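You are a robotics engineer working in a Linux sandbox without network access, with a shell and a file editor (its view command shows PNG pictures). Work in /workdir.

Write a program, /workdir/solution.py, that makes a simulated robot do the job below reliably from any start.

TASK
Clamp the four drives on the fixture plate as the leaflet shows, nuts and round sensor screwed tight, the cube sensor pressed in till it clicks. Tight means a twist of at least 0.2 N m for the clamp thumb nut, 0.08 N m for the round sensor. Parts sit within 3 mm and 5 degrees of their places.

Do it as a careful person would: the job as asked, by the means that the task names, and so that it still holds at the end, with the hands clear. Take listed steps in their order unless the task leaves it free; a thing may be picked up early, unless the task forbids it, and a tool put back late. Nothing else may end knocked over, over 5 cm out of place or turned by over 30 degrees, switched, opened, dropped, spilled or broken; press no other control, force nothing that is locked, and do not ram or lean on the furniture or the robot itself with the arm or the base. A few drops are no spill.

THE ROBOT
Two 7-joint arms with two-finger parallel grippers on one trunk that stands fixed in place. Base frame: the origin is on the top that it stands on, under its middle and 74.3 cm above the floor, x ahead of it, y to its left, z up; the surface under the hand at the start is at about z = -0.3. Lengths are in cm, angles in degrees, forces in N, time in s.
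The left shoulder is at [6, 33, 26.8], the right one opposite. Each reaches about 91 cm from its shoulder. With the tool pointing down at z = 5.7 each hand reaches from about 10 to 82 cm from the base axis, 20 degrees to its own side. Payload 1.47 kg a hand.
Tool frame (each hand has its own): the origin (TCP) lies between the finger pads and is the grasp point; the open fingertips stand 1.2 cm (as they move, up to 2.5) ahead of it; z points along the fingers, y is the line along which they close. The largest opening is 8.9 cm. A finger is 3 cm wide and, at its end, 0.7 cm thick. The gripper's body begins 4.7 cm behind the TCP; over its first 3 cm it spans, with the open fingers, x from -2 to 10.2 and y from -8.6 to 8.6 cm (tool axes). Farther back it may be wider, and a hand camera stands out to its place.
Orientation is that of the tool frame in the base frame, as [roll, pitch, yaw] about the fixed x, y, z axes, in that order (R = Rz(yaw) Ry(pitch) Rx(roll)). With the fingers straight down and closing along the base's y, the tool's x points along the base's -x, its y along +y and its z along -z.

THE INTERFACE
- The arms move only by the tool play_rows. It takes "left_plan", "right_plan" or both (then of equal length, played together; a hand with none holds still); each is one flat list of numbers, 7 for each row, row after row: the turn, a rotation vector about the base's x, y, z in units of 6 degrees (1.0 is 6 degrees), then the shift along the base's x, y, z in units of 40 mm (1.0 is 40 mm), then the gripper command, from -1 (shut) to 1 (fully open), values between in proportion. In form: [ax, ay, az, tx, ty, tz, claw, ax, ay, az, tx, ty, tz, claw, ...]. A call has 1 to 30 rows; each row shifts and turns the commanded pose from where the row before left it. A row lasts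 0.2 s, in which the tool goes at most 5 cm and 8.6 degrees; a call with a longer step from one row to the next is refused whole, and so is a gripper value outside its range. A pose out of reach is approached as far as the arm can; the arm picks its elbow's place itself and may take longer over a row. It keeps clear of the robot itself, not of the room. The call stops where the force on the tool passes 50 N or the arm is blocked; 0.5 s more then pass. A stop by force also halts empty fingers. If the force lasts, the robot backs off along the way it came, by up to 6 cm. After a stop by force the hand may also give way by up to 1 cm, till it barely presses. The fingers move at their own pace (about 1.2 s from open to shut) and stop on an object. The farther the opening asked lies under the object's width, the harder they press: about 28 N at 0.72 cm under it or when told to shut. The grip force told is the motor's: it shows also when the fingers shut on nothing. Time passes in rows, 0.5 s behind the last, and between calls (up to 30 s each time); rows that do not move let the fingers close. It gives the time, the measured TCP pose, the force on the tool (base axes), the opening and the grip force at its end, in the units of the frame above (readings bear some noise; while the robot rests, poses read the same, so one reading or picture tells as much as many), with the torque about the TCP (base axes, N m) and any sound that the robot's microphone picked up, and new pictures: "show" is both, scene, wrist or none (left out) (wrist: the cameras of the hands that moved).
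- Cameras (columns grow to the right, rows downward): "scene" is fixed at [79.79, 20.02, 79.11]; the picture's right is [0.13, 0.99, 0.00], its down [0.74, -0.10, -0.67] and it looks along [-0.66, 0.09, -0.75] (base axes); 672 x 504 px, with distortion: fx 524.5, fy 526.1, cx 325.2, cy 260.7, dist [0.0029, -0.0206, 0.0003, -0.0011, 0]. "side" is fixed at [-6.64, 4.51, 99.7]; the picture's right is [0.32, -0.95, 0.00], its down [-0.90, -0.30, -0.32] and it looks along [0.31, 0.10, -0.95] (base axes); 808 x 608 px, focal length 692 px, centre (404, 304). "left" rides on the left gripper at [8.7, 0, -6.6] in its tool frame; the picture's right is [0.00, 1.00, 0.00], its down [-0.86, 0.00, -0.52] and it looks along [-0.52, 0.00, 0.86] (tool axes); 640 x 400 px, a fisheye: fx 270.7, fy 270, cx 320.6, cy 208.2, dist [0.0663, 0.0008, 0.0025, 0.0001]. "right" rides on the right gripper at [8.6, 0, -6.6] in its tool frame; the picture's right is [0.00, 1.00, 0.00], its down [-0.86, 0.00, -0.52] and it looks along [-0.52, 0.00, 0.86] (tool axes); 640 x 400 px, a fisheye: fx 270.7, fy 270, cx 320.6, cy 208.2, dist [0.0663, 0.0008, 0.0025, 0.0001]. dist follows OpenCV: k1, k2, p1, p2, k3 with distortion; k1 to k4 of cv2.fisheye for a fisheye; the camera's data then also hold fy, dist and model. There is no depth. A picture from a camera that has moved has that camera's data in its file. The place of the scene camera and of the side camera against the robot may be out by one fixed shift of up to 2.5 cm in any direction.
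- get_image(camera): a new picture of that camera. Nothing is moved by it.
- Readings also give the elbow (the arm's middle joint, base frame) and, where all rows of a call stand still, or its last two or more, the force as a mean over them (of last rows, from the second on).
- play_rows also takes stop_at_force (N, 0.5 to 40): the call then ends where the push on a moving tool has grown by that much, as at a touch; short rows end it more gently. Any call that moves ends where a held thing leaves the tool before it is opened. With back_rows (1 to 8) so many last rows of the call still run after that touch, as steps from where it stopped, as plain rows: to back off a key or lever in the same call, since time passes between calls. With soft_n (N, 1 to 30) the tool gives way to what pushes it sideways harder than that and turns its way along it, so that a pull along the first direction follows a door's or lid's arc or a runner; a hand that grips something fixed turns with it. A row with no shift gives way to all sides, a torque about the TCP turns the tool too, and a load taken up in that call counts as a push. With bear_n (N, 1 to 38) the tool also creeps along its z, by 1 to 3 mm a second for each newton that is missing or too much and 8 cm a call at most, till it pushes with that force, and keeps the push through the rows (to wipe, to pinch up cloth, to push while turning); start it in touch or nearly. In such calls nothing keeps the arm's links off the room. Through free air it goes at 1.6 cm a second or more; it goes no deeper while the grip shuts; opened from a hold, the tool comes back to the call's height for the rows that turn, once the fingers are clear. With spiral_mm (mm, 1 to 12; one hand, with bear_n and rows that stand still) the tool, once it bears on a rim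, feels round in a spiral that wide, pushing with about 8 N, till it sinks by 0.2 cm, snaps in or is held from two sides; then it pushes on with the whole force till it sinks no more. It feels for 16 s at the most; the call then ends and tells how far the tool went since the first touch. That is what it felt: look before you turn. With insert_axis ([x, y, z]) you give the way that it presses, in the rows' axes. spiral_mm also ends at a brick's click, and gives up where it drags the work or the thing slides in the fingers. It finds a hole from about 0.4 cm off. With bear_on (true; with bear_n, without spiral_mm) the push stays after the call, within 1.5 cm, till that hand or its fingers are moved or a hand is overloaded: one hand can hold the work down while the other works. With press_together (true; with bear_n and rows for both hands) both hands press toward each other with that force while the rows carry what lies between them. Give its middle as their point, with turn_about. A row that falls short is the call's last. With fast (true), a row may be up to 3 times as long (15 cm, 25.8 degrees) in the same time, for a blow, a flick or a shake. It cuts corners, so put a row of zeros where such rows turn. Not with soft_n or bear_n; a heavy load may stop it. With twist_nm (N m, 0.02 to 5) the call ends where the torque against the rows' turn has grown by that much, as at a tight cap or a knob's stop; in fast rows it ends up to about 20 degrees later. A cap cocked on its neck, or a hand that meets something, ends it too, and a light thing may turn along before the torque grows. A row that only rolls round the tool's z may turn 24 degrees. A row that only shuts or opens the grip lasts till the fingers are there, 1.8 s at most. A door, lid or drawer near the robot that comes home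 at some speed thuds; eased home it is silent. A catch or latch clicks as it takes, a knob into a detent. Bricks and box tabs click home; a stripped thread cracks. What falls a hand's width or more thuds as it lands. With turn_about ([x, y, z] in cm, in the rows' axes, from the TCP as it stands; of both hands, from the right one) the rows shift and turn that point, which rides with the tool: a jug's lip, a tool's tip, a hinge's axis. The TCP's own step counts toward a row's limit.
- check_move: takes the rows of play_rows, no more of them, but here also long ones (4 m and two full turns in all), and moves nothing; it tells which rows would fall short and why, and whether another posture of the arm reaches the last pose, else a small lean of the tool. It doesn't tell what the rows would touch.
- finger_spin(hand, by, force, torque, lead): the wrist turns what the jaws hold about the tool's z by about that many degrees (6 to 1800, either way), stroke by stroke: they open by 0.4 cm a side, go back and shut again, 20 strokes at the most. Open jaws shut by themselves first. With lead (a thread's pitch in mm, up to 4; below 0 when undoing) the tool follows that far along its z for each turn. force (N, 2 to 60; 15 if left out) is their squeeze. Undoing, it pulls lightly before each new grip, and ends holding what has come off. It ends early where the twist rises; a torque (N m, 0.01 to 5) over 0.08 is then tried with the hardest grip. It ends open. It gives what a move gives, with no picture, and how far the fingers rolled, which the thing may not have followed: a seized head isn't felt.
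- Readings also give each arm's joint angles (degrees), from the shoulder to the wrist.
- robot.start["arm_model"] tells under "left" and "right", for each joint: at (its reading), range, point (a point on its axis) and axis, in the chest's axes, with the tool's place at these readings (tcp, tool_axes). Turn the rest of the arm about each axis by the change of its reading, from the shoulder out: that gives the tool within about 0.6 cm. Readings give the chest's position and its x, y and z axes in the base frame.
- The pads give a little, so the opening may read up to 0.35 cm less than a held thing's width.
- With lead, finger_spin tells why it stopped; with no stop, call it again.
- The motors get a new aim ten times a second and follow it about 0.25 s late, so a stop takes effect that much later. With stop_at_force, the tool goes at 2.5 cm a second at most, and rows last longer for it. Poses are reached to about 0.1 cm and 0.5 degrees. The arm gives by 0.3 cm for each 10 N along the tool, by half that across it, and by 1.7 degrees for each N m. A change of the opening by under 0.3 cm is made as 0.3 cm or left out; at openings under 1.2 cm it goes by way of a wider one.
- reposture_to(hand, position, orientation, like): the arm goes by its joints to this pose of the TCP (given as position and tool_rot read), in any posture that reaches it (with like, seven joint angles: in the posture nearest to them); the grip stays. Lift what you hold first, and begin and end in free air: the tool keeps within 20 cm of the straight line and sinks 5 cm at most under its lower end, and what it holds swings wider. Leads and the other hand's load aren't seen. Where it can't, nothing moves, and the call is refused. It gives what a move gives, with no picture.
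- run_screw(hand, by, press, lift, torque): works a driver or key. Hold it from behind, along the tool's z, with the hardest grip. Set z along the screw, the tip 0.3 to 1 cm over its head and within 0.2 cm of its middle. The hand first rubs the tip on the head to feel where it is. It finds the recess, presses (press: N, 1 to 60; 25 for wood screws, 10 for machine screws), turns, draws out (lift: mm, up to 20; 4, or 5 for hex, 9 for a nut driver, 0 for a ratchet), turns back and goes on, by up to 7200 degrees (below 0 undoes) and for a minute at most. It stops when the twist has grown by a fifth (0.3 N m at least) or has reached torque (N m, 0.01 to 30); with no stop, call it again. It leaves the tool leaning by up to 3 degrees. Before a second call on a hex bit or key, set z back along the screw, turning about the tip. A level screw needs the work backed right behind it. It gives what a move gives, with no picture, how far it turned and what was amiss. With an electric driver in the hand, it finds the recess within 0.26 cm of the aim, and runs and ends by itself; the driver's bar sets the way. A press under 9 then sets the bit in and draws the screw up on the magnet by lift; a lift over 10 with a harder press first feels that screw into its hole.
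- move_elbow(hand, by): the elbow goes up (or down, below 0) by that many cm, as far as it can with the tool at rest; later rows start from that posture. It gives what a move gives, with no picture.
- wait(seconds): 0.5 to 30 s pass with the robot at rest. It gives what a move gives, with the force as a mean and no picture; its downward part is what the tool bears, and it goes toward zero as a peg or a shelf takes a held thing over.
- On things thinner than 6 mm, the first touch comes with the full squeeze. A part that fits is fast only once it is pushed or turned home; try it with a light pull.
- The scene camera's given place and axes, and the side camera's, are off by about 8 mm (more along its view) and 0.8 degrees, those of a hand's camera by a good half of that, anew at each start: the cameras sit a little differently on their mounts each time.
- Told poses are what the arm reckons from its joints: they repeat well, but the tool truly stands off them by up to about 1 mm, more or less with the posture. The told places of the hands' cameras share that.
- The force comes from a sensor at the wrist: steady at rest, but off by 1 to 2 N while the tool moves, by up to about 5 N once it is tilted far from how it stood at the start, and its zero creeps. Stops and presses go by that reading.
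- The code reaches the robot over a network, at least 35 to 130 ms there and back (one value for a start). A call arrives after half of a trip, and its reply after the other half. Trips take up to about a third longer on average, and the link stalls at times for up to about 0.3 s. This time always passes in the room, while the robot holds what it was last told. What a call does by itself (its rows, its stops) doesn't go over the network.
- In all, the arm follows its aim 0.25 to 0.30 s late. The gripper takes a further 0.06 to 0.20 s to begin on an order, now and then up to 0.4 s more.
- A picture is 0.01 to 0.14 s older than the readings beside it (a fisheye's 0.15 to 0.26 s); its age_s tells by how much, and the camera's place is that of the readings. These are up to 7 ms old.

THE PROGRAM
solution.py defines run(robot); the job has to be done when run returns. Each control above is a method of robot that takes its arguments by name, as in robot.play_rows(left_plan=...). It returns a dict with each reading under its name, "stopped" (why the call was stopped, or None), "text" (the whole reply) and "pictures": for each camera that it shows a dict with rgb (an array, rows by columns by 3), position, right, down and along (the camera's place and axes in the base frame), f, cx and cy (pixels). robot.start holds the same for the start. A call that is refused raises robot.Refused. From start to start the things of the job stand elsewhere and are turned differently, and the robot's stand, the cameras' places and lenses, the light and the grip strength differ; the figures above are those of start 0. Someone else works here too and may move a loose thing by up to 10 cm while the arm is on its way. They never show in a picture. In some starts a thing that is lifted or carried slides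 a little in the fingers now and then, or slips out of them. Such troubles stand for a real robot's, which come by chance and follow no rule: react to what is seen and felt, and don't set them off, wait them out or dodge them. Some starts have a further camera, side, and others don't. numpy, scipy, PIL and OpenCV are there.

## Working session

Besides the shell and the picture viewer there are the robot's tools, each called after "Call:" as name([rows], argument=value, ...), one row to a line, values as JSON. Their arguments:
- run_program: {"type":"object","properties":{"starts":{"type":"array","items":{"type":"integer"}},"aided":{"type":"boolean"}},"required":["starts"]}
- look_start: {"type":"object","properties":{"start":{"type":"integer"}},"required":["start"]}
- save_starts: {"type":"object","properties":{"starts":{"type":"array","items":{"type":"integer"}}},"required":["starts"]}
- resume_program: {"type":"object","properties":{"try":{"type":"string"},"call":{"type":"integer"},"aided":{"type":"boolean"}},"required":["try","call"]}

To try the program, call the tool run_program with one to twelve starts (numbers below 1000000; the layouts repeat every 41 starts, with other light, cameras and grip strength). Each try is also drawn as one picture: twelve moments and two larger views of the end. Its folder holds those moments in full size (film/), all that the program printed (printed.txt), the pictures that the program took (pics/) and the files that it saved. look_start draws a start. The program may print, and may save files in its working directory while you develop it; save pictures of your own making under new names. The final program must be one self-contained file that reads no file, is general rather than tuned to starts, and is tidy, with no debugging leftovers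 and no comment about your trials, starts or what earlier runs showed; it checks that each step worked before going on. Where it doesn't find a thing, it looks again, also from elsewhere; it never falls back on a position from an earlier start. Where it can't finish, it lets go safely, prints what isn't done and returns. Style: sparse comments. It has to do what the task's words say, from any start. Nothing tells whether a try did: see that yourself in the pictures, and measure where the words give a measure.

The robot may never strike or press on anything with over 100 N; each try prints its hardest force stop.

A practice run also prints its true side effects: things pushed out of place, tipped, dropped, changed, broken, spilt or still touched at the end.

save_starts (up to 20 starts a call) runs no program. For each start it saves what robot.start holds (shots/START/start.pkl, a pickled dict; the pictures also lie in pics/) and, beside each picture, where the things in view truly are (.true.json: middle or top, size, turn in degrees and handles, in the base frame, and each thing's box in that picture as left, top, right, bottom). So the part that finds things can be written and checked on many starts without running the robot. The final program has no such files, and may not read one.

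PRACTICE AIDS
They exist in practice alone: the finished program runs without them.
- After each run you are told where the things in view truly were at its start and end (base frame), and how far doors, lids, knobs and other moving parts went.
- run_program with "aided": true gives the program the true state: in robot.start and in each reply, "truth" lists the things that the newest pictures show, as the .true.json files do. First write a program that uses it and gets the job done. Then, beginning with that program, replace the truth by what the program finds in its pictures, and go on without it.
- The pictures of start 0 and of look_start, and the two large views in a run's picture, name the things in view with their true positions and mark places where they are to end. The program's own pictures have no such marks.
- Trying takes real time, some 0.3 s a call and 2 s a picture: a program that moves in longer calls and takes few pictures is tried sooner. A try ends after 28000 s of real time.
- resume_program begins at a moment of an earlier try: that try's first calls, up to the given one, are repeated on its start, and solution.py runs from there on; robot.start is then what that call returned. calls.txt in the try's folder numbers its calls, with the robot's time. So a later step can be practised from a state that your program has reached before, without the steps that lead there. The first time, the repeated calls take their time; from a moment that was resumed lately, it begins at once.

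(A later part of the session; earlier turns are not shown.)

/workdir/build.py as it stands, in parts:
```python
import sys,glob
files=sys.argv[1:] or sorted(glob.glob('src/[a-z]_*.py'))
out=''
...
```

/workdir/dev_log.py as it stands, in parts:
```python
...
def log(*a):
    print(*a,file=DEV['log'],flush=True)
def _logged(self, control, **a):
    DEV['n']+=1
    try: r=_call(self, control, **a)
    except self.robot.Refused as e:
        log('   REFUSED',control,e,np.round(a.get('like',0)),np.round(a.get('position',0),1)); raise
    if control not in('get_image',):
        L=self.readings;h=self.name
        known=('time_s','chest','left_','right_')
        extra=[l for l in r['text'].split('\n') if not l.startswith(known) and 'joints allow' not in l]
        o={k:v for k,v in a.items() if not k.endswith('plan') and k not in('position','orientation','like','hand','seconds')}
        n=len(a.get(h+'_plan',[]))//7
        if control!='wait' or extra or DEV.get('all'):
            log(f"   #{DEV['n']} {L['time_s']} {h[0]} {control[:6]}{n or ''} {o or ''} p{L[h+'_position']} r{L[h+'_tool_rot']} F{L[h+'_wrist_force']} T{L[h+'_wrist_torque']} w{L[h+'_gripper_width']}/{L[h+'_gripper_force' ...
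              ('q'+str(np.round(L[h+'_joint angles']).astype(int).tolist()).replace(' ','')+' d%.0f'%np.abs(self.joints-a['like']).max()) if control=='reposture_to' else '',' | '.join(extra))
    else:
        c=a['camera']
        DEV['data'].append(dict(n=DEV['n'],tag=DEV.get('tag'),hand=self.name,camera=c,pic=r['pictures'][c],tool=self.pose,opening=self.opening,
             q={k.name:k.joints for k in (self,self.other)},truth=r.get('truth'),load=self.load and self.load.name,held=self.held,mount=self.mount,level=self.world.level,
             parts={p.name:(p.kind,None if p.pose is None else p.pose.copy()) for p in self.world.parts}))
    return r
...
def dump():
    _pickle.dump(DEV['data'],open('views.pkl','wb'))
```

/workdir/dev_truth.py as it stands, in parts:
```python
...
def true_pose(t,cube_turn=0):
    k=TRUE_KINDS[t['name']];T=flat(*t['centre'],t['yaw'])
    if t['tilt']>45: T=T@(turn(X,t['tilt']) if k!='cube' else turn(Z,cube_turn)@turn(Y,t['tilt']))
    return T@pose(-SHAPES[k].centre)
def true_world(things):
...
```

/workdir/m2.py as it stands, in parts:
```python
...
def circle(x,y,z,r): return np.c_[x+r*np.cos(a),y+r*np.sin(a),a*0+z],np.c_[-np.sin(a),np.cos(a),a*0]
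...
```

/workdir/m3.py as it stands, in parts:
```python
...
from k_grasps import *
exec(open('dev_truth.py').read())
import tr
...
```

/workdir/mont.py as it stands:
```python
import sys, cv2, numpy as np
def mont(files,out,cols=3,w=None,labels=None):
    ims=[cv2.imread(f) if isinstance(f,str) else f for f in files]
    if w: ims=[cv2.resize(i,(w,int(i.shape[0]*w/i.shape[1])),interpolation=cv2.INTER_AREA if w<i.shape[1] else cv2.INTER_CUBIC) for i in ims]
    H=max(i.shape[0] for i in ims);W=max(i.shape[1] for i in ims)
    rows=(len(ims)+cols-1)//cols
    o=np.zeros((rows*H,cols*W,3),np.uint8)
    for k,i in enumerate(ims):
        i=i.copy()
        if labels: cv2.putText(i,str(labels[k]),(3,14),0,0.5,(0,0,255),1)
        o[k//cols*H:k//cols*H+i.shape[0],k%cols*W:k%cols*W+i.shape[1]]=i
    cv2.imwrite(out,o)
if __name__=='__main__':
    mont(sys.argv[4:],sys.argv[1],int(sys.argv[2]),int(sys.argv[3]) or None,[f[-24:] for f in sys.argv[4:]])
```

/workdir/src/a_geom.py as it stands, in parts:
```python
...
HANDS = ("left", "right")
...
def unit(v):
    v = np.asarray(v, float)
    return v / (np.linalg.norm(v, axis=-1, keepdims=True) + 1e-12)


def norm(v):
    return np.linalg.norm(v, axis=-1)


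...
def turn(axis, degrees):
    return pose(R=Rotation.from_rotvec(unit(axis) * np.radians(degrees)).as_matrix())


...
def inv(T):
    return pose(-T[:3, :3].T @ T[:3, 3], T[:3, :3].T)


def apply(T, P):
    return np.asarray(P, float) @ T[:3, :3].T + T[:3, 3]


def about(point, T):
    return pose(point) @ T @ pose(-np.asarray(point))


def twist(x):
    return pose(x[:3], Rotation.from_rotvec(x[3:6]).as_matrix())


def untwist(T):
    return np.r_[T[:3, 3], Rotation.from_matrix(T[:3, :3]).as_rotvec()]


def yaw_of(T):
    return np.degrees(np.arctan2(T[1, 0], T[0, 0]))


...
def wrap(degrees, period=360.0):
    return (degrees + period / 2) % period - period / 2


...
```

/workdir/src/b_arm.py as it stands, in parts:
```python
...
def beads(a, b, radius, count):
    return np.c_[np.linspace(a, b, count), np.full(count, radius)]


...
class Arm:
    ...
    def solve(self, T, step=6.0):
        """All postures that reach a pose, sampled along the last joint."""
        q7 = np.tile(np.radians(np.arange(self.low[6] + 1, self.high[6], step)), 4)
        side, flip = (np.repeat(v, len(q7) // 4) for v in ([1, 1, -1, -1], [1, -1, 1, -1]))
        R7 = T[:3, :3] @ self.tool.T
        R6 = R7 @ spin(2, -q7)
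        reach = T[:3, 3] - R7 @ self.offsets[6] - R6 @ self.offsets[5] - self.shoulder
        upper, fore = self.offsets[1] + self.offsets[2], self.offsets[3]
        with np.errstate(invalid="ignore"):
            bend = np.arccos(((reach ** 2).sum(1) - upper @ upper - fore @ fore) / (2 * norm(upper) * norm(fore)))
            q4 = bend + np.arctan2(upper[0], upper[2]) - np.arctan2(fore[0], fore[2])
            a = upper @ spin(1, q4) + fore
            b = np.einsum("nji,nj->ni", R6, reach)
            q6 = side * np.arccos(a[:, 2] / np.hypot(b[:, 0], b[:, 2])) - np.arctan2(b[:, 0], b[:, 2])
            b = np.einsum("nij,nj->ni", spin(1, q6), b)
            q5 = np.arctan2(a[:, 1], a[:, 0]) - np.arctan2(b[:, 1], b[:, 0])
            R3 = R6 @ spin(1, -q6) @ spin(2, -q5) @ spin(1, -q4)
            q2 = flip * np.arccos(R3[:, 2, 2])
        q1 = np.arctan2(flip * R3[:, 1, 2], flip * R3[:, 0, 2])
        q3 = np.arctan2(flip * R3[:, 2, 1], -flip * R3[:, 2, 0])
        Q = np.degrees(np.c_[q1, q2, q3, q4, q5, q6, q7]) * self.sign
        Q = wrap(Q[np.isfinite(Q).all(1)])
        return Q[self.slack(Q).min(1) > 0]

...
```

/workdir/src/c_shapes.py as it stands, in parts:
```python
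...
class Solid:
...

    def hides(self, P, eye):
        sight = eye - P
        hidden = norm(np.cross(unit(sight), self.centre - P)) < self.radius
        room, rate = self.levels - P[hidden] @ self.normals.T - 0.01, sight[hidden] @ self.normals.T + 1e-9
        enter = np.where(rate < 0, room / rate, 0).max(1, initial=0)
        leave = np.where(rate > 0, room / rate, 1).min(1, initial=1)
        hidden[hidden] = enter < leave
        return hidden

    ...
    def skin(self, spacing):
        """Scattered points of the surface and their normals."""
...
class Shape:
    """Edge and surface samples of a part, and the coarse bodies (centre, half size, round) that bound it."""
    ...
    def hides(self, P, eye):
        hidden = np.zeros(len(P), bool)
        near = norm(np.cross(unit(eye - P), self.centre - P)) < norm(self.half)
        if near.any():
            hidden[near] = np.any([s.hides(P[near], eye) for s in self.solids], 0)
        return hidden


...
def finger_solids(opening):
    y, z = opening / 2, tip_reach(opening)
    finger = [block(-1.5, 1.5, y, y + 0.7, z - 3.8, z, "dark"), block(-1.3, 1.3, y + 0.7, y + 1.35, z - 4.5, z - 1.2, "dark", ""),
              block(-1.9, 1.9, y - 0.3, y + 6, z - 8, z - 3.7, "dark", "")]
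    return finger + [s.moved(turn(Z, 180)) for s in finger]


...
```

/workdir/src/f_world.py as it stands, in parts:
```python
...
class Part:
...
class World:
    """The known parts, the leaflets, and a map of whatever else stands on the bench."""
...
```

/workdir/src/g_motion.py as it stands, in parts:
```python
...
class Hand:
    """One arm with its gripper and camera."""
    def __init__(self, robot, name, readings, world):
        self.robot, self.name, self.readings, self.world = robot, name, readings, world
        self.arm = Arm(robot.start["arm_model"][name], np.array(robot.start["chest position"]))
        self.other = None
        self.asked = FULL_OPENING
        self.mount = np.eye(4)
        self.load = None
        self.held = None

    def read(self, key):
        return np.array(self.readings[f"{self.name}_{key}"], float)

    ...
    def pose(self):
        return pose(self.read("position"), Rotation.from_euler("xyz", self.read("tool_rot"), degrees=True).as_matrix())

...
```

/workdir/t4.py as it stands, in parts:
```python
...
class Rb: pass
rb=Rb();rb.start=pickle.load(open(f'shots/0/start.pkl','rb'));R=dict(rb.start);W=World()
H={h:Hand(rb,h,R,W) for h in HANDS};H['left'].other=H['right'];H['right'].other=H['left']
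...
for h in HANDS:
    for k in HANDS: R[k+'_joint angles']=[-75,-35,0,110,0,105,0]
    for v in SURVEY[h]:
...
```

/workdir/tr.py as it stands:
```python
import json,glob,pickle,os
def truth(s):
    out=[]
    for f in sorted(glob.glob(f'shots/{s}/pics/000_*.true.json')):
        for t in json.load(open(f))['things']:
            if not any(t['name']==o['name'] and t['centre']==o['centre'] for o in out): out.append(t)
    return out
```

View /workdir/v/a.png

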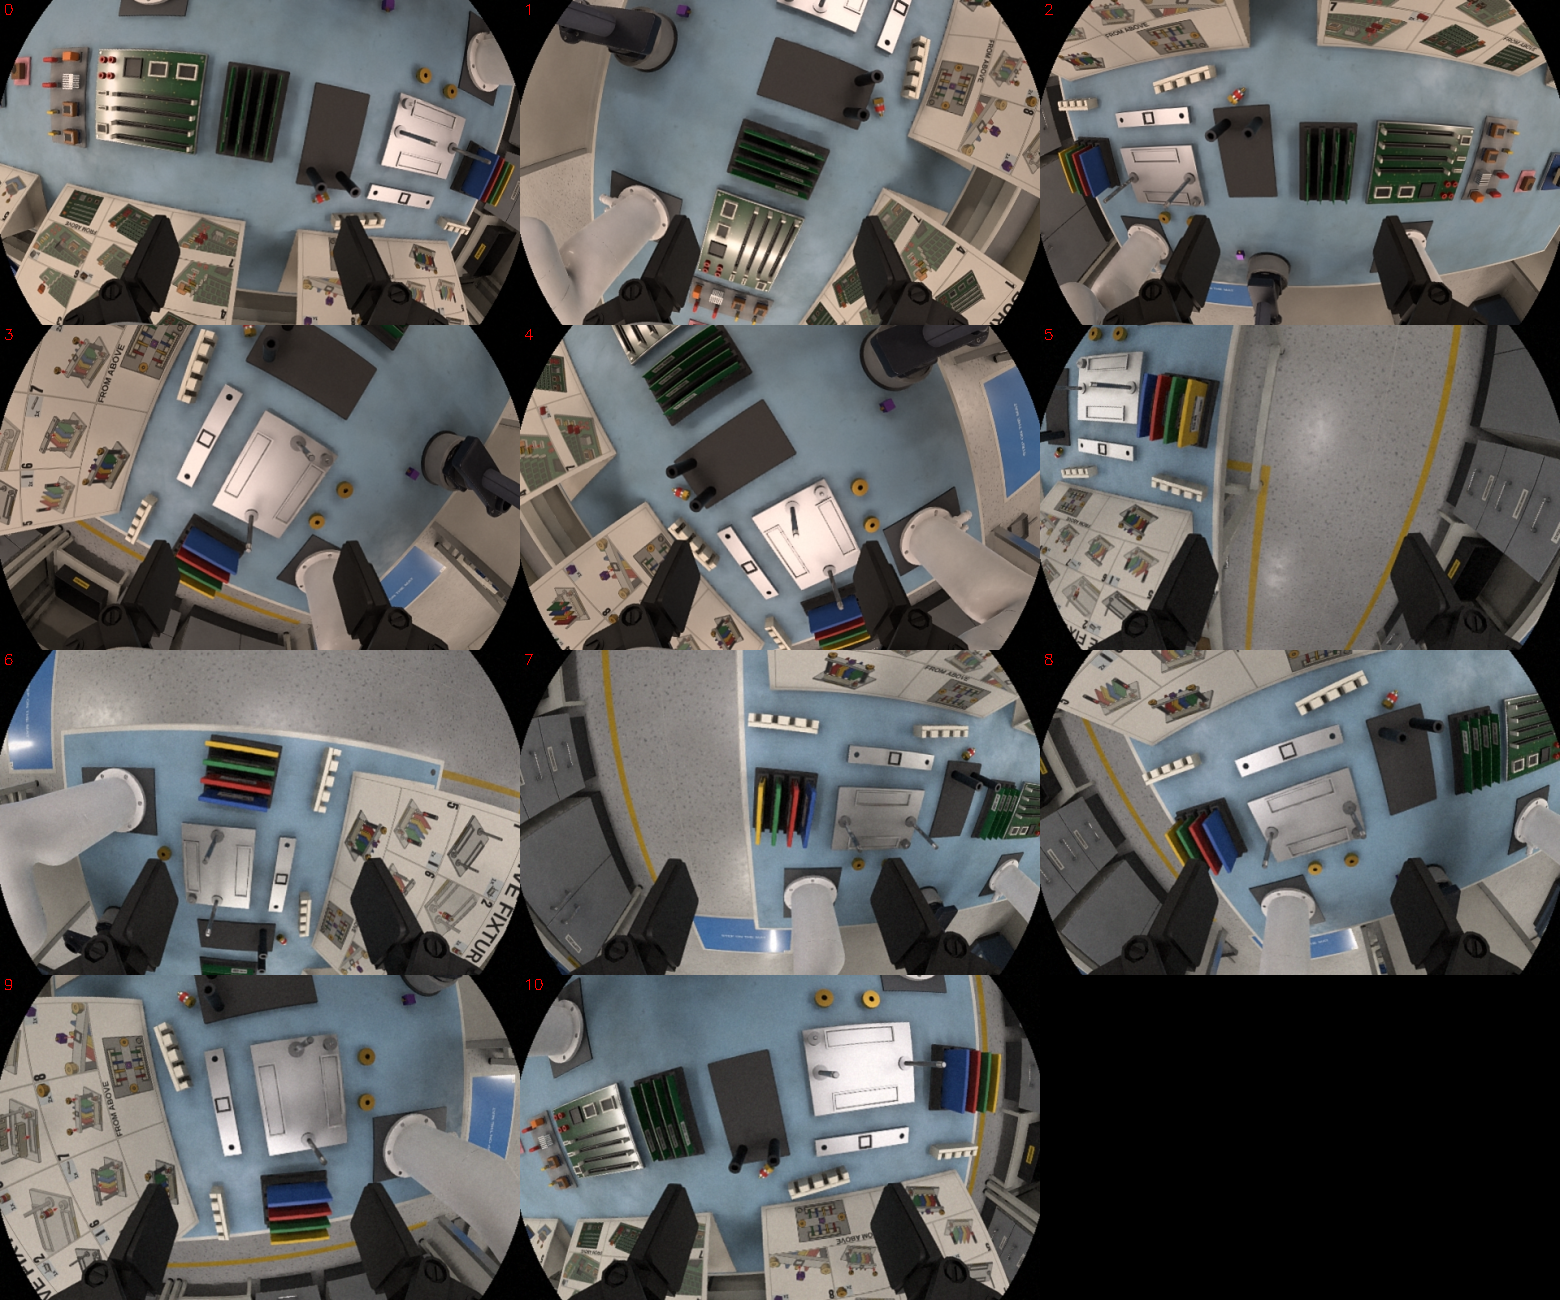

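```bash
cd /workdir && cat > src/d_vision.py <<'EOF'
from c_shapes import *  #dev


# ---------------------------------------------------------------- pictures

BENCH_COLOUR = np.array([110.0, 135.0, 155.0])


def paint_masks(rgb):
    """For each paint, the pixels of a white-balanced picture that may show it."""
    r, g, b = np.moveaxis(np.log(rgb + 8), -1, 0)
    warm, cool, light = r - g, b - g, rgb.max(-1)
    grey = (np.abs(warm) < 0.13) & (np.abs(cool) < 0.17) & (cool - warm < 0.19)
    dark = (light < 88) & (np.abs(warm) < 0.25) & (np.abs(cool) < 0.2) & ((cool - warm < 0.22) | (light < 50))
    return {
        "bench": (warm < -0.07) & (cool > 0.03) & (cool < 0.27) & (cool - warm > 0.17) & (light > 55),
        "pale": grey & (light > 75),
        "cream": (warm > -0.09) & (warm < 0.15) & (cool > -0.25) & (cool - warm < 0.1) & (light > 45),
        "dark": dark,
        "black": dark & (light < 52),
        "red": (warm > 0.33) & (cool > -0.4) & (cool < 0.25),
        "brass": (warm > -0.06) & (warm < 0.42) & (cool < np.where(light > 200, -0.15, -0.33)) & (light > 35),
        "green": (warm < -0.2) & (cool < -0.12) & (light > 35),
        "blue": (cool > 0.3) & (warm < 0.02) & (light > 45),
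        "purple": (warm > 0.1) & (cool > 0.18) & (cool > 0.8 * warm) & (light > 38),
    }


class View:
    """A picture from a hand's fisheye camera, with what of the robot stood in it."""

    def __init__(self, picture, hand):
        self.hand, self.rgb = hand, picture["rgb"]
        axes = Rotation.from_matrix(np.c_[picture["right"], picture["down"], picture["along"]]).as_matrix()
        self.told = pose(picture["position"], axes)
        self.focal = np.array([picture["f"], picture["fy"]])
        self.middle = np.array([picture["cx"], picture["cy"]]) - 0.5
        self.bend = np.r_[1, picture["dist"]][::-1]
        self.tool, self.fingers = hand.pose, finger_solids(hand.opening)
        self.load = hand.load and (hand.load, hand.pose @ hand.held)
        self.spheres = []
        for side in (hand, hand.other):
            C, r, link = side.arm.spheres(side.joints)
            self.spheres += list(np.c_[C[0], r][(link < 5) | (side is not hand)]) + list(beads(C[0, 0], C[0, 0] - 24 * Z, 5.5, 5))

    @property
    def camera(self):
        return self.told @ self.hand.mount

    @property
    def eye(self):
        return self.camera[:3, 3]

    @functools.cached_property
    def image(self):
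        burnt = np.clip((self.rgb.min(-1, keepdims=True) - 215.0) / 30, 0, 1)
        gains = self.hand.gains + burnt * (self.hand.gains.mean() - self.hand.gains)
        return cv2.GaussianBlur(np.float32(self.rgb * gains), (0, 0), 0.6)

    @functools.cached_property
    def masks(self):
        return paint_masks(self.image)

    def project(self, P):
        L = apply(inv(self.camera), P)
        aside = np.hypot(L[..., 0], L[..., 1]) + 1e-12
        angle = np.arctan2(aside, L[..., 2])
        return L[..., :2] * (angle * np.polyval(self.bend, angle ** 2) / aside)[..., None] * self.focal + self.middle

    def rays(self, pixels):
        """Sight lines in the camera's axes."""
        v = (pixels - self.middle) / self.focal
        angle = radius = norm(v) + 1e-12
        for _ in range(15):
            angle = radius / np.polyval(self.bend, angle ** 2)
        return np.c_[v * (np.sin(angle) / radius)[:, None], np.cos(angle)]

    def frames(self, pixels):
        return (pixels > 2).all(-1) & (pixels < np.array(self.rgb.shape[1::-1]) - 3).all(-1) & (norm(pixels - self.middle) < 305)

    def lookup(self, mask, pixels):
        column, row = np.moveaxis(np.clip(pixels + 0.5, 0, np.array(mask.shape[::-1]) - 1).astype(int), -1, 0)
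        return mask[row, column]

    def sees(self, P, others=(), margin=0.0):
        """Which points lie in the picture, hidden neither by the robot nor by the given (part, pose) pairs."""
        seen, eye, back = self.frames(self.project(P)), self.eye, inv(self.tool)
        for solid in self.fingers:
            seen[seen] = ~solid.hides(apply(back, P[seen]), apply(back, eye), margin)
        sight, spheres = P[seen] - eye, np.array(self.spheres)
        ahead = unit(sight) @ (spheres[:, :3] - eye).T
        seen[seen] = ~((ahead > 0) & (ahead < norm(sight)[:, None])
                       & (norm(spheres[:, :3] - eye) ** 2 - ahead ** 2 < spheres[:, 3] ** 2)).any(1)
        for part, T in others:
            seen[seen] = ~part.shape.hides(apply(inv(T), P[seen]), apply(inv(T), eye))
        return seen

    @functools.cached_property
    def open_area(self):
        """The pixels that show the room rather than the robot."""
        rows, columns = self.rgb.shape[:2]
        pixels = np.stack(np.meshgrid(np.arange(1.5, columns, 4), np.arange(1.5, rows, 4)), -1)
        area = self.frames(pixels)
        area[area] = self.sees(apply(self.camera, 80 * self.rays(pixels[area])), [self.load] if self.load else [], 0.5)
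        return np.kron(area, np.ones((4, 4), bool))

    def shows(self, paints, pixels):
        """1 where a pixel shows its paint, 0 where it does not, NaN for paints that mirror or vanish."""
        shown = np.full(len(pixels), np.nan)
        for paint in set(paints) & set(self.masks):
            shown[paints == paint] = self.lookup(self.masks[paint], pixels[paints == paint])
        return shown


# ---------------------------------------------------------------- fitting a shape to pictures

class Outline:
    """The edges of a shape that a view shows, and the picture's edges found across each of them."""

    def __init__(self, view, shape, T, others, reach):
        eye = apply(inv(T), view.eye)
        sight = unit(eye - shape.points)
        f1, f2 = (sight * shape.n1).sum(1), (sight * shape.n2).sum(1)
        rim = f1 * f2 < 0
        seen = rim | ((np.minimum(f1, f2) > 0.1) & ~shape.smooth)
        lifted = shape.points + 0.02 * unit(shape.n1 + shape.n2)
        seen[seen] = view.sees(apply(T, lifted[seen]), others)
        seen[seen] = ~shape.hides(lifted[seen], eye)
        self.count = seen.sum()
        if not self.count:
            return
        P, centre, rim = apply(T, shape.points[seen]), apply(T, shape.centre), rim[seen]
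        self.pixels = pixels = view.project(P)
        slopes = np.stack([view.project(P + 0.01 * axis) - pixels for axis in (X, Y, Z)], -1) / 0.01
        along = np.einsum("nij,nj->ni", slopes, shape.steps[seen] @ T[:3, :3].T)
        across = unit(along)[:, ::-1] * [1, -1]
        rate = np.einsum("ni,nij->nj", across, slopes)
        outward = np.sign((rate * ((shape.n1 + shape.n2)[seen] @ T[:3, :3].T)).sum(1, keepdims=True))
        self.across = across = across * outward
        self.rates = np.c_[rate, np.cross(P - centre, rate)] * outward
        self.weights = np.minimum(norm(along), 4) / 4 * np.where(rim, 1, 0.5) * np.where(shape.paints[seen] == "steel", 0.5, 1)

        span = int(np.clip(reach * norm(rate).max() + 4, 5, 45))
        spots = pixels[:, None] + np.arange(-span, span + 0.1, 0.5)[:, None] * across[:, None]
        colours = np.mean([cv2.remap(view.image, np.float32(spots + side * unit(along)[:, None]), None, cv2.INTER_CUBIC,
                                     borderMode=cv2.BORDER_REPLICATE) for side in (-1, 0, 1)], 0)
        step = norm(colours[:, 4:] - colours[:, :-4])
        before, here, after = step[:, :-2], step[:, 1:-1], step[:, 2:]
        contrast = np.where((here > before) & (here >= after), here / (norm(colours[:, 3:-3]) + 60), 0)
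        best = np.argsort(-contrast, 1)[:, :3 + span // 3]
        before, here, after, contrast = (np.take_along_axis(a, best, 1) for a in (before, here, after, contrast))
        self.offsets = (best + 3 + np.clip((after - before) / (4 * here - 2 * before - 2 * after + 1e-6), -1, 1)) / 2 - span
        inside = pixels[:, None] + (self.offsets - 1.6)[..., None] * across[:, None]
        wrong = view.shows(np.repeat(shape.paints[seen], best.shape[1]), inside.reshape(-1, 2)).reshape(best.shape) == 0
        self.trust = contrast ** 2 / (contrast ** 2 + 0.07 ** 2) * np.where(wrong, 0.35, 1) * (0.7 + np.minimum(contrast, 0.3))

    def agreement(self, x, blur):
        return self.trust * np.exp(-0.5 * ((self.offsets - (self.rates @ x)[:, None]) / blur) ** 2)

    def votes(self, moves, blur):
        """How well the edges agree after each of many small moves."""
        grid = np.arange(-46, 47)
        table = (self.trust[..., None] * np.exp(-0.5 * ((self.offsets[..., None] - grid) / blur) ** 2)).max(1)
        index = np.clip(np.float32(self.rates) @ np.float32(moves.T) + 46.5, 0, 92).astype(np.intp)
        return self.weights @ np.take_along_axis(table, index, 1)


class Fit:
    """A shape's pose refined on pictures. `spread` has the expected errors as columns of shift and turn."""

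    def __init__(self, views, shape, T, spread, others=()):
        self.pose, self.edges, self.paint, self.evidence = T, 0.0, 0.0, 0.0
        sizes = norm(spread[:3].T) + norm(spread[3:].T) * shape.half.max()
        used = np.zeros(len(sizes))
        for stage, (reach, blurs) in enumerate(((2.5 * sizes.max(), (2.5, 2, 1.5)), (0.1, (2, 1.4, 1, 1)), (0, (1, 0.7, 0.7)))):
            self.outlines = outlines = [o for o in (Outline(v, shape, self.pose, others, reach) for v in views) if o.count]
            if not outlines:
                return
            u = np.zeros(len(sizes))
            if stage == 0:
                tries = np.random.default_rng(0).normal(0, 1, (1200, len(u))) * np.linspace(0, 1.6, 1200)[:, None]
                tries *= sizes > 0.25 * sizes.max()
                votes = sum(o.votes(tries @ spread.T, 1.8) for o in outlines)
                u = tries[np.argmax(votes * (1 - 0.012 * (tries ** 2).sum(1)))]
            for blur in np.repeat(blurs, 2):
                H, g = np.eye(len(u)), -used
                for o in outlines:
                    share = o.agreement(spread @ u, blur)
                    share = share / (share.sum(1, keepdims=True) + 0.15) * o.weights[:, None] / blur ** 2
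                    J = o.rates @ spread
                    H, g = H + J.T @ (J * share.sum(1, keepdims=True)), g + J.T @ (share * o.offsets).sum(1)
                u = np.linalg.solve(H, g)
            used = used + u
            self.pose = about(apply(self.pose, shape.centre), twist(spread @ u)) @ self.pose
        self.evidence = sum(o.weights.sum() for o in outlines)
        self.edges = sum(o.weights @ o.agreement(spread @ u, 1.0).max(1) for o in outlines) / self.evidence
        self.paint = paint_share(views, shape, self.pose, others)

    @property
    def score(self):
        return self.edges * self.paint


def paint_share(views, shape, T, others):
    """The share of the visible surface that has the right colour."""
    shown = []
    for view in views:
        eye = apply(inv(T), view.eye)
        lifted = shape.skin + 0.02 * shape.skin_normals
        seen = (unit(eye - shape.skin) * shape.skin_normals).sum(1) > 0.3
        seen[seen] = view.sees(apply(T, lifted[seen]), others)
        seen[seen] = ~shape.hides(lifted[seen], eye)
        shown += list(view.shows(shape.skin_paints[seen], view.project(apply(T, shape.skin[seen]))))
    return np.nansum(shown) / (np.isfinite(shown).sum() + 1)


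def leeway(aside, up, tilt, yaw, axes=np.eye(3)):
    """A spread for Fit, from cm and degrees."""
    return np.kron(np.eye(2), axes) * np.r_[np.broadcast_to(aside, 2), up, np.radians(np.r_[np.broadcast_to(tilt, 2), yaw])]


# ---------------------------------------------------------------- calibrating the hand cameras

def balance_white(views):
    """Gains that give the bench its usual colour."""
    pixels = np.concatenate([cv2.blur(v.rgb, (5, 5))[v.open_area][::23] for v in views]).astype(float)
    r, g, b = np.log(pixels + 8).T
    bench = (b - r > 0.1) & (b - r < 0.8) & (np.abs(b - g - 0.4 * (b - r)) < 0.1) & (pixels[:, 1] > 75)
    tint = b - r
    counts, bins = np.histogram(tint[bench], np.arange(0.1, 0.8, 0.01))
    counts = ndimage.gaussian_filter1d(counts.astype(float), 2.0)
    peaks = np.flatnonzero((counts == ndimage.maximum_filter1d(counts, 9)) & (counts > 0.2 * counts.max()))
    return BENCH_COLOUR / np.median(pixels[bench & (np.abs(tint - bins[peaks[-1]]) < 0.05)], 0)


def match_views(views):
    """Spots seen in two views: both views' numbers and both sight lines."""
    sift, spots = cv2.SIFT_create(1500, contrastThreshold=0.012, enable_precise_upscale=True), []
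    for view in views:
        mask = cv2.erode(np.uint8(view.open_area), np.ones((17, 17)))
        keys, looks = sift.detectAndCompute(cv2.cvtColor(view.rgb, cv2.COLOR_RGB2GRAY), mask)
        small = np.array([k.size < 8 for k in keys])
        spots.append((view.rays(np.array([k.pt for k in keys]))[small], np.sqrt(looks / looks.sum(1, keepdims=True))[small]))
    matches = []
    for i, j in itertools.combinations(range(len(views)), 2):
        (a, looks_a), (b, looks_b) = spots[i], spots[j]
        planes = unit(np.cross(a @ views[i].told[:3, :3].T, views[j].eye - views[i].eye))
        alike = np.where(np.abs(planes @ views[j].told[:3, :3] @ b.T) < 0.07, looks_a @ looks_b.T, 0)
        best, (second, first) = alike.argmax(1), np.partition(alike, -2, 1)[:, -2:].T
        good = (alike.argmax(0)[best] == np.arange(len(a))) & (first > 0.9) & (1 - first < 0.55 * (1 - second))
        matches += [(i, j, *a[k], *b[best[k]]) for k in np.flatnonzero(good)]
    matches = np.array(matches)
    return matches[:, :2].T.astype(int), np.stack([matches[:, 2:5], matches[:, 5:]])


def adjust_mounts(views, numbers, rays, anchors):
    """Sets each camera's place on its hand so that matched sight lines meet; gives the points where they do.

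    `anchors` has for each hand a point, in the told and in the true camera's axes.
    """
    hands = list(dict.fromkeys(v.hand for v in views))
    owner, told = np.array([hands.index(v.hand) for v in views]), np.array([v.told for v in views])
    prior = np.repeat([0.4, 0.01] * len(hands) + [0.04, 0.0006] * len(views), 3)
    x, rows = np.zeros(len(prior)), np.arange(numbers.shape[1])

    def lines(nudge):
        moves = x.reshape(-1, 6)
        C = (told @ [twist(m + nudge) for m in moves[owner] + moves[len(hands):]])[numbers]
        return list(zip(C[..., :3, 3], np.einsum("snij,snj->sni", C[..., :3, :3], rays)))

    def miss(first, second):
        na, nb = np.cross(second[0] - first[0], first[1]), np.cross(second[0] - first[0], second[1])
        return (na * second[1]).sum(1) / np.hypot(norm(na), norm(nb)) * views[0].focal[0]

    for blur in (8, 4, 2, 1, 0.6, 0.4, 0.4, 0.4):
        first, second = lines(0)
        errors, J = miss(first, second), np.zeros((len(rows), len(x)))
        for k, nudge in enumerate(np.eye(6) * 1e-5):
            moved = lines(nudge)
            for view, changed in zip(numbers, (miss(moved[0], second), miss(first, moved[1]))):
                for slot in (owner[view], len(hands) + view):
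                    J[rows, 6 * slot + k] += (changed - errors) / 1e-5
        weights = 1 / (1 + (errors / blur) ** 2) ** 2 / blur ** 2
        H, g = J.T @ (J * weights[:, None]) + np.diag(prior ** -2), J.T @ (weights * errors) + x / prior ** 2
        for hand, (given, seen) in anchors.items():
            own = slice(6 * hands.index(hand), 6 * hands.index(hand) + 6)
            A = np.c_[np.eye(3), np.cross(np.eye(3), seen).T] / 0.015
            H[own, own] += A.T @ A
            g[own] += A.T @ (apply(twist(x[own]), seen) - given) / 0.015
        x -= np.linalg.solve(H, g)
    for hand, move in zip(hands, x.reshape(-1, 6)):
        hand.mount = twist(move)
    (p, a), (q, b) = lines(0)
    normal = np.cross(a, b)
    depth = (np.cross(q - p, b) * normal).sum(1) / (norm(normal) ** 2 + 1e-9)
    return (p + a * depth[:, None])[(np.abs(errors) < 0.8) & (norm(normal) > 0.15) & (depth > 5)]
EOF
python3 - <<'EOF'
s=open('src/c_shapes.py').read()
s=s.replace('''    def hides(self, P, eye):
        sight = eye - P
        hidden = norm(np.cross(unit(sight), self.centre - P)) < self.radius
        room, rate = self.levels - P[hidden] @ self.normals.T - 0.01, sight[hidden] @ self.normals.T + 1e-9
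''','''    def hides(self, P, eye, margin=0.0):
        sight, away = eye - P, eye - self.centre
        hidden = (sight @ away) ** 2 > (sight ** 2).sum(1) * (away @ away - (self.radius + 2 * margin) ** 2)
        if not hidden.any():
            return hidden
        room, rate = self.levels + margin - 0.01 - P[hidden] @ self.normals.T, sight[hidden] @ self.normals.T + 1e-9
''')
open('src/c_shapes.py','w').write(s)
s=open('src/g_motion.py').read()
s=s.replace("        self.mount = np.eye(4)\n","        self.mount, self.gains = np.eye(4), np.ones(3)\n")
open('src/g_motion.py','w').write(s)
EOF
cat > dv.py <<'EOF'
import sys,pickle,time,glob,os;sys.path.insert(0,'src')
import importlib
globals().update({k:v for k,v in importlib.import_module(sorted(os.path.basename(f)[:-3] for f in glob.glob('src/[a-z]_*.py'))[-1]).__dict__.items() if not k.startswith('__')})
from d_vision import *
from mont import mont
import tr
exec(open('dev_truth.py').read())
np.set_printoptions(linewidth=200,suppress=True,precision=3)
class Rb: start=pickle.load(open('shots/0/start.pkl','rb'))
def load(path,told_mount=False):
    D=pickle.load(open(path+'/views.pkl','rb'));R=dict(Rb.start);W=World();H={h:Hand(Rb,h,R,W) for h in HANDS};H['left'].other=H['right'];H['right'].other=H['left'];V=[]
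    for d in D:
        h=d['hand'];a=H[h]
        for k in HANDS: R[k+'_joint angles']=d['q'][k]
        R[h+'_position']=d['tool'][:3,3];R[h+'_tool_rot']=Rotation.from_matrix(d['tool'][:3,:3]).as_euler('xyz',degrees=True);R[h+'_gripper_width']=d['opening']
        a.load=d['load'] and Part(d['parts'][d['load']][0],d['load']);a.held=d['held']
        if told_mount: a.mount=d['mount'];a.gains=d.get('gains',a.gains)
        v=View(d['pic'],a);v.d=d;V.append(v)
    for a in H.values(): a.load=None
    return W,H,V
def things(V):
    out=[]
    for v in V:
        for t in v.d['truth'] or []:
            if not any(t['name']==o['name'] and norm(np.subtract(t['centre'],o['centre']))<.3 for o in out): out.append(t)
    return out
def overlay(v,shape,T,others=(),size=380,half=None,found=False):
    o=Outline(v,shape,T,others,0)
    u=v.project(apply(T,shape.corners)) if not o.count else o.pixels
    c=(u.min(0)+u.max(0))/2;half=half or np.ptp(u,axis=0).max()/2+8;k=size/2/half
    im=cv2.warpAffine((255*(v.rgb[...,::-1]/255.)**.7).astype(np.uint8),np.array([[k,0,size/2-k*c[0]],[0,k,size/2-k*c[1]]]),(size,size),flags=cv2.INTER_CUBIC)
    if o.count:
        for p,a in zip(o.pixels,o.agreement(np.zeros(6),1).max(1)): cv2.circle(im,tuple((((p-c)*k+size/2)*16).astype(int).tolist()),14,(0,255,0) if a>.4 else (0,0,255),-1,cv2.LINE_AA,4)
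    return im
EOF
cat > t5.py <<'EOF'
from dv import *
ims=[]
for s in map(int,sys.argv[1:]):
    W,H,V=load(f'runs/010_start{s}');t=time.time()
    for h in H.values(): h.gains=balance_white([v for v in V if v.hand is h])
    n,r=match_views(V);t1=time.time();cloud=adjust_mounts(V,n,r,{})
    print(s,n.shape[1],len(cloud),round(t1-t,1),round(time.time()-t1,1),[(untwist(h.mount)*[1,1,1,57,57,57]).round(2) for h in H.values()],[h.gains.round(2) for h in H.values()])
    TW=true_world(things(V)+[t for t in tr.truth(s) if 'leaflet' in t['name']])
    for p in TW.parts:
        if p.kind=='cube': continue
        t=time.time();oth=[(q,q.pose) for q in TW.parts if q is not p];f=Fit(V,p.shape,p.pose,leeway(.2,.3,.3,1),oth)
        print('  ',p.name,(apply(f.pose,p.shape.centre)-p.centre).round(2),'%.1f e%.2f p%.2f n%.0f %.2fs'%(wrap(yaw_of(f.pose)-yaw_of(p.pose)),f.edges,f.paint,f.evidence,time.time()-t))
        v=max(V,key=lambda v:getattr(Outline(v,p.shape,f.pose,oth,0),'weights',np.zeros(1)).sum());ims.append(overlay(v,p.shape,f.pose,oth,310))
mont(ims[:15],'v/a.png',5)
EOF
OMP_NUM_THREADS=1 python3 t5.py 29 12
```

```text
29 2414 1454 1.2 0.1 [array([-0.28,  0.44,  0.96, -0.67,  0.09,  0.16]), array([ 0.37, -0.07, -0.56,  0.34, -0.34, -0.  ])] [array([1.05, 1.08, 1.12]), array([0.98, 1.09, 1.18])]
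   plate1 [0.   0.06 0.06] -0.2 e0.69 p0.97 n1940 0.89s
   comb1 [-0.02  0.04  0.18] -0.3 e0.69 p0.96 n812 0.22s
   comb2 [0.   0.01 0.14] 0.5 e0.70 p0.93 n1091 0.26s
   red1 [-0.01  0.    0.11] -0.5 e0.89 p0.78 n344 0.13s
   yellow1 [-0.03  0.09  0.13] -0.5 e0.86 p0.80 n299 0.11s
   blue1 [0.05 0.03 0.1 ] -0.5 e0.83 p0.94 n402 0.14s
   green1 [ 0.01 -0.    0.12] -0.4 e0.86 p0.61 n298 0.11s
   sleeve1 [ 0.03 -0.    0.01] -0.2 e0.63 p0.88 n246 0.15s
   sleeve2 [-0.    0.04  0.02] 0.1 e0.65 p0.82 n183 0.12s
   bar1 [0.   0.04 0.06] -0.3 e0.88 p0.96 n799 0.23s
   nut1 [-0.   -0.03  0.09] 0.0 e0.82 p0.82 n146 0.11s
   nut2 [-0.01  0.03  0.06] 0.0 e0.84 p0.81 n205 0.14s
   round1 [0.01 0.05 0.08] -0.9 e0.65 p0.67 n258 0.17s
   board1 [ 0.02  0.03 -0.76] -0.4 e0.90 p0.97 n971 0.14s
   rack1 [0.   0.01 0.21] -0.3 e0.76 p0.77 n470 0.11s
12 2520 1378 1.3 0.0 [array([-0.4 ,  0.03,  0.98,  0.27,  0.08,  0.23]), array([-0.11,  0.04, -0.52, -0.07, -0.26,  0.65])] [array([0.85, 0.91, 0.94]), array([0.96, 1.02, 1.07])]
   plate1 [ 0.07 -0.01  0.2 ] 0.5 e0.59 p0.95 n2021 0.83s
   comb1 [ 0.15 -0.03  0.4 ] -0.5 e0.56 p0.80 n1093 0.25s
   comb2 [0.09 0.02 0.36] -0.4 e0.56 p0.84 n1020 0.24s
   red1 [0.1  0.   0.31] -0.1 e0.82 p0.71 n398 0.13s
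   yellow1 [ 0.07 -0.03  0.31] -0.0 e0.79 p0.70 n387 0.12s
   blue1 [0.1  0.03 0.29] 0.0 e0.77 p0.82 n423 0.14s
   green1 [0.08 0.01 0.3 ] 0.0 e0.78 p0.48 n391 0.13s
   sleeve1 [0.1  0.01 0.18] -0.1 e0.53 p0.87 n208 0.14s
   sleeve2 [ 0.09 -0.04  0.17] -0.1 e0.61 p0.82 n172 0.12s
   bar1 [ 0.09 -0.01  0.25] -0.5 e0.73 p0.93 n814 0.22s
   nut1 [ 0.12 -0.03  0.3 ] -0.0 e0.72 p0.71 n165 0.11s
   nut2 [ 0.01 -0.01  0.26] -0.0 e0.70 p0.85 n195 0.11s
   round1 [-0.18  0.1   0.05] 0.2 e0.23 p0.15 n172 0.13s
   board1 [ 0.   -0.05 -0.63] -0.3 e0.84 p0.94 n830 0.13s
   rack1 [ 0.11 -0.01  0.4 ] 0.1 e0.68 p0.75 n538 0.12s
```

View /workdir/v/a.png

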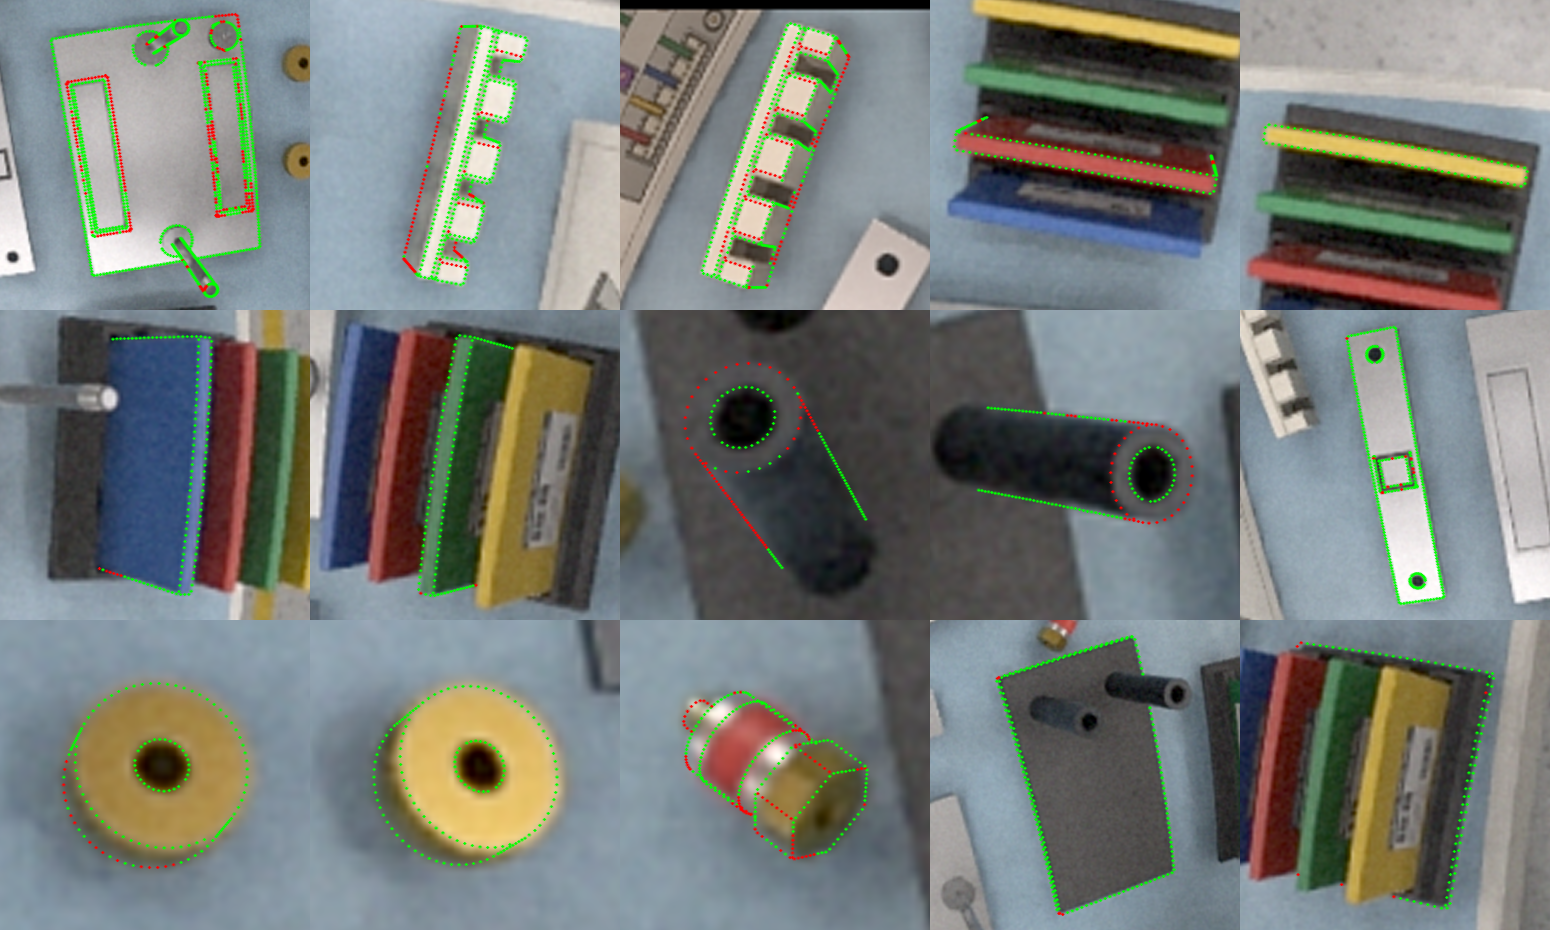

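```bash
cd /workdir && sed -i "s/    return T@pose(-SHAPES\[k\].centre)/    return T@pose(-SHAPES[k].centre-(k=='board')*.8*Z)/" dev_truth.py && cat > t6.py <<'EOF'
from dv import *
ims=[];out={}
for s in [1,5,6,8,12,17,18,22,25,29,30,38]:
    W,H,V=load(f'runs/010_start{s}')
    for h in H.values(): h.gains=balance_white([v for v in V if v.hand is h])
    n,r=match_views(V);adjust_mounts(V,n,r,{})
    TW=true_world(things(V));row=[]
    for h in H.values():
        VV=[v for v in V if v.hand is h];dz=[]
        for p in TW.parts:
            if p.kind in('plate','bar','board','red','blue','green','yellow'):
                f=Fit(VV,p.shape,p.pose,leeway(.2,.3,.1,1),[(q,q.pose) for q in TW.parts if q is not p]);dz.append(apply(f.pose,p.shape.centre)-p.centre)
        d=np.median(dz,0);ax=VV[0].told[:3,:3].T@VV[0].tool[:3,2];h.mount[:3,3]+=ax*d[2]
        out[s,h.name]=h.mount;row+=[(untwist(h.mount)*[1,1,1,57,57,57]).round(2),d.round(2)]
    print(s,*row)
pickle.dump(out,open('mounts.pkl','wb'))
EOF
OMP_NUM_THREADS=1 python3 t6.py; cat > t7.py <<'EOF'
from dv import *
M=pickle.load(open('mounts.pkl','rb'));ims=[]
for s in (1,):
    W,H,V=load(f'runs/010_start{s}')
    for h in H.values():
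        h.mount=M[s,h.name];VV=[v for v in V if v.hand is h];v=VV[0];v.rgb=(255*(np.mean([v.rgb for v in VV],0)/255)**.8).astype(np.uint8)
        sh=Shape(v.fingers,.15);v.fingers=[];im=overlay(v,sh,v.tool,size=1500,half=190);ims.append(im[480:1050])
mont(ims,'v/a.png',1)
EOF
python3 t7.py
```

```text
1 [ 0.32 -0.12 -0.27 -0.71 -0.12 -0.28] [-0.04  0.01 -0.17] [ 0.05  0.16 -0.11 -0.31 -0.06  0.04] [-0.01  0.06 -0.2 ]
5 [ 0.38 -0.04 -0.78  0.14  0.57 -0.18] [0.08 0.07 0.02] [-0.05  0.02  0.61 -0.35 -0.09  0.31] [ 0.01 -0.02  0.11]
6 [ 0.12 -0.3  -0.34 -0.09 -0.25  0.16] [ 0.01  0.04 -0.3 ] [ 0.16  0.33 -0.67 -0.24  0.06  0.12] [-0.01 -0.02 -0.11]
8 [ 0.11 -0.18 -0.4   0.25 -0.15  0.6 ] [ 0.03 -0.08 -0.06] [ 0.3  -0.08  0.23 -0.16  0.39 -0.29] [0.03 0.03 0.06]
12 [-0.4  -0.12  1.23  0.27  0.08  0.23] [ 0.07 -0.01  0.28] [-0.11 -0.1  -0.28 -0.07 -0.26  0.65] [0.07 0.   0.28]
17 [-0.08  0.21 -0.15 -0.09 -0.34 -0.12] [-0.06 -0.03 -0.09] [ 0.15  0.31  0.32 -0.3   0.15 -0.15] [-0.05  0.03 -0.12]
18 [ 0.1   0.13  0.14 -0.24 -0.18  0.29] [0.   0.03 0.07] [-0.24 -0.24  0.14  0.01 -0.63 -0.38] [-0.03  0.01  0.18]
22 [ 0.41  0.27  0.8  -0.33 -0.64 -0.18] [ 0.05 -0.01  0.03] [-0.19  0.18 -0.48 -0.35  0.21  0.17] [ 0.   -0.05  0.06]
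25 [ 0.02  0.1  -1.14  0.46 -0.09 -0.18] [-0.03 -0.03 -0.33] [ 0.26  0.19  0.13  0.09 -0.15  0.26] [-0.02 -0.04 -0.31]
29 [-0.28  0.39  1.05 -0.67  0.09  0.16] [0.   0.03 0.1 ] [ 0.37 -0.13 -0.46  0.34 -0.34 -0.  ] [0.01 0.01 0.12]
30 [ 0.32  0.19 -0.94 -0.29  0.27  0.21] [-0.04 -0.05 -0.45] [-0.11  0.22 -0.78  0.41 -0.01 -0.31] [-0.05 -0.01 -0.51]
38 [ 0.17  0.04 -1.   -0.26 -0.06 -0.29] [-0.01  0.05 -0.26] [ 0.02  0.27 -0.13  0.08 -0.1  -0.41] [-0.03 -0.   -0.21]
```

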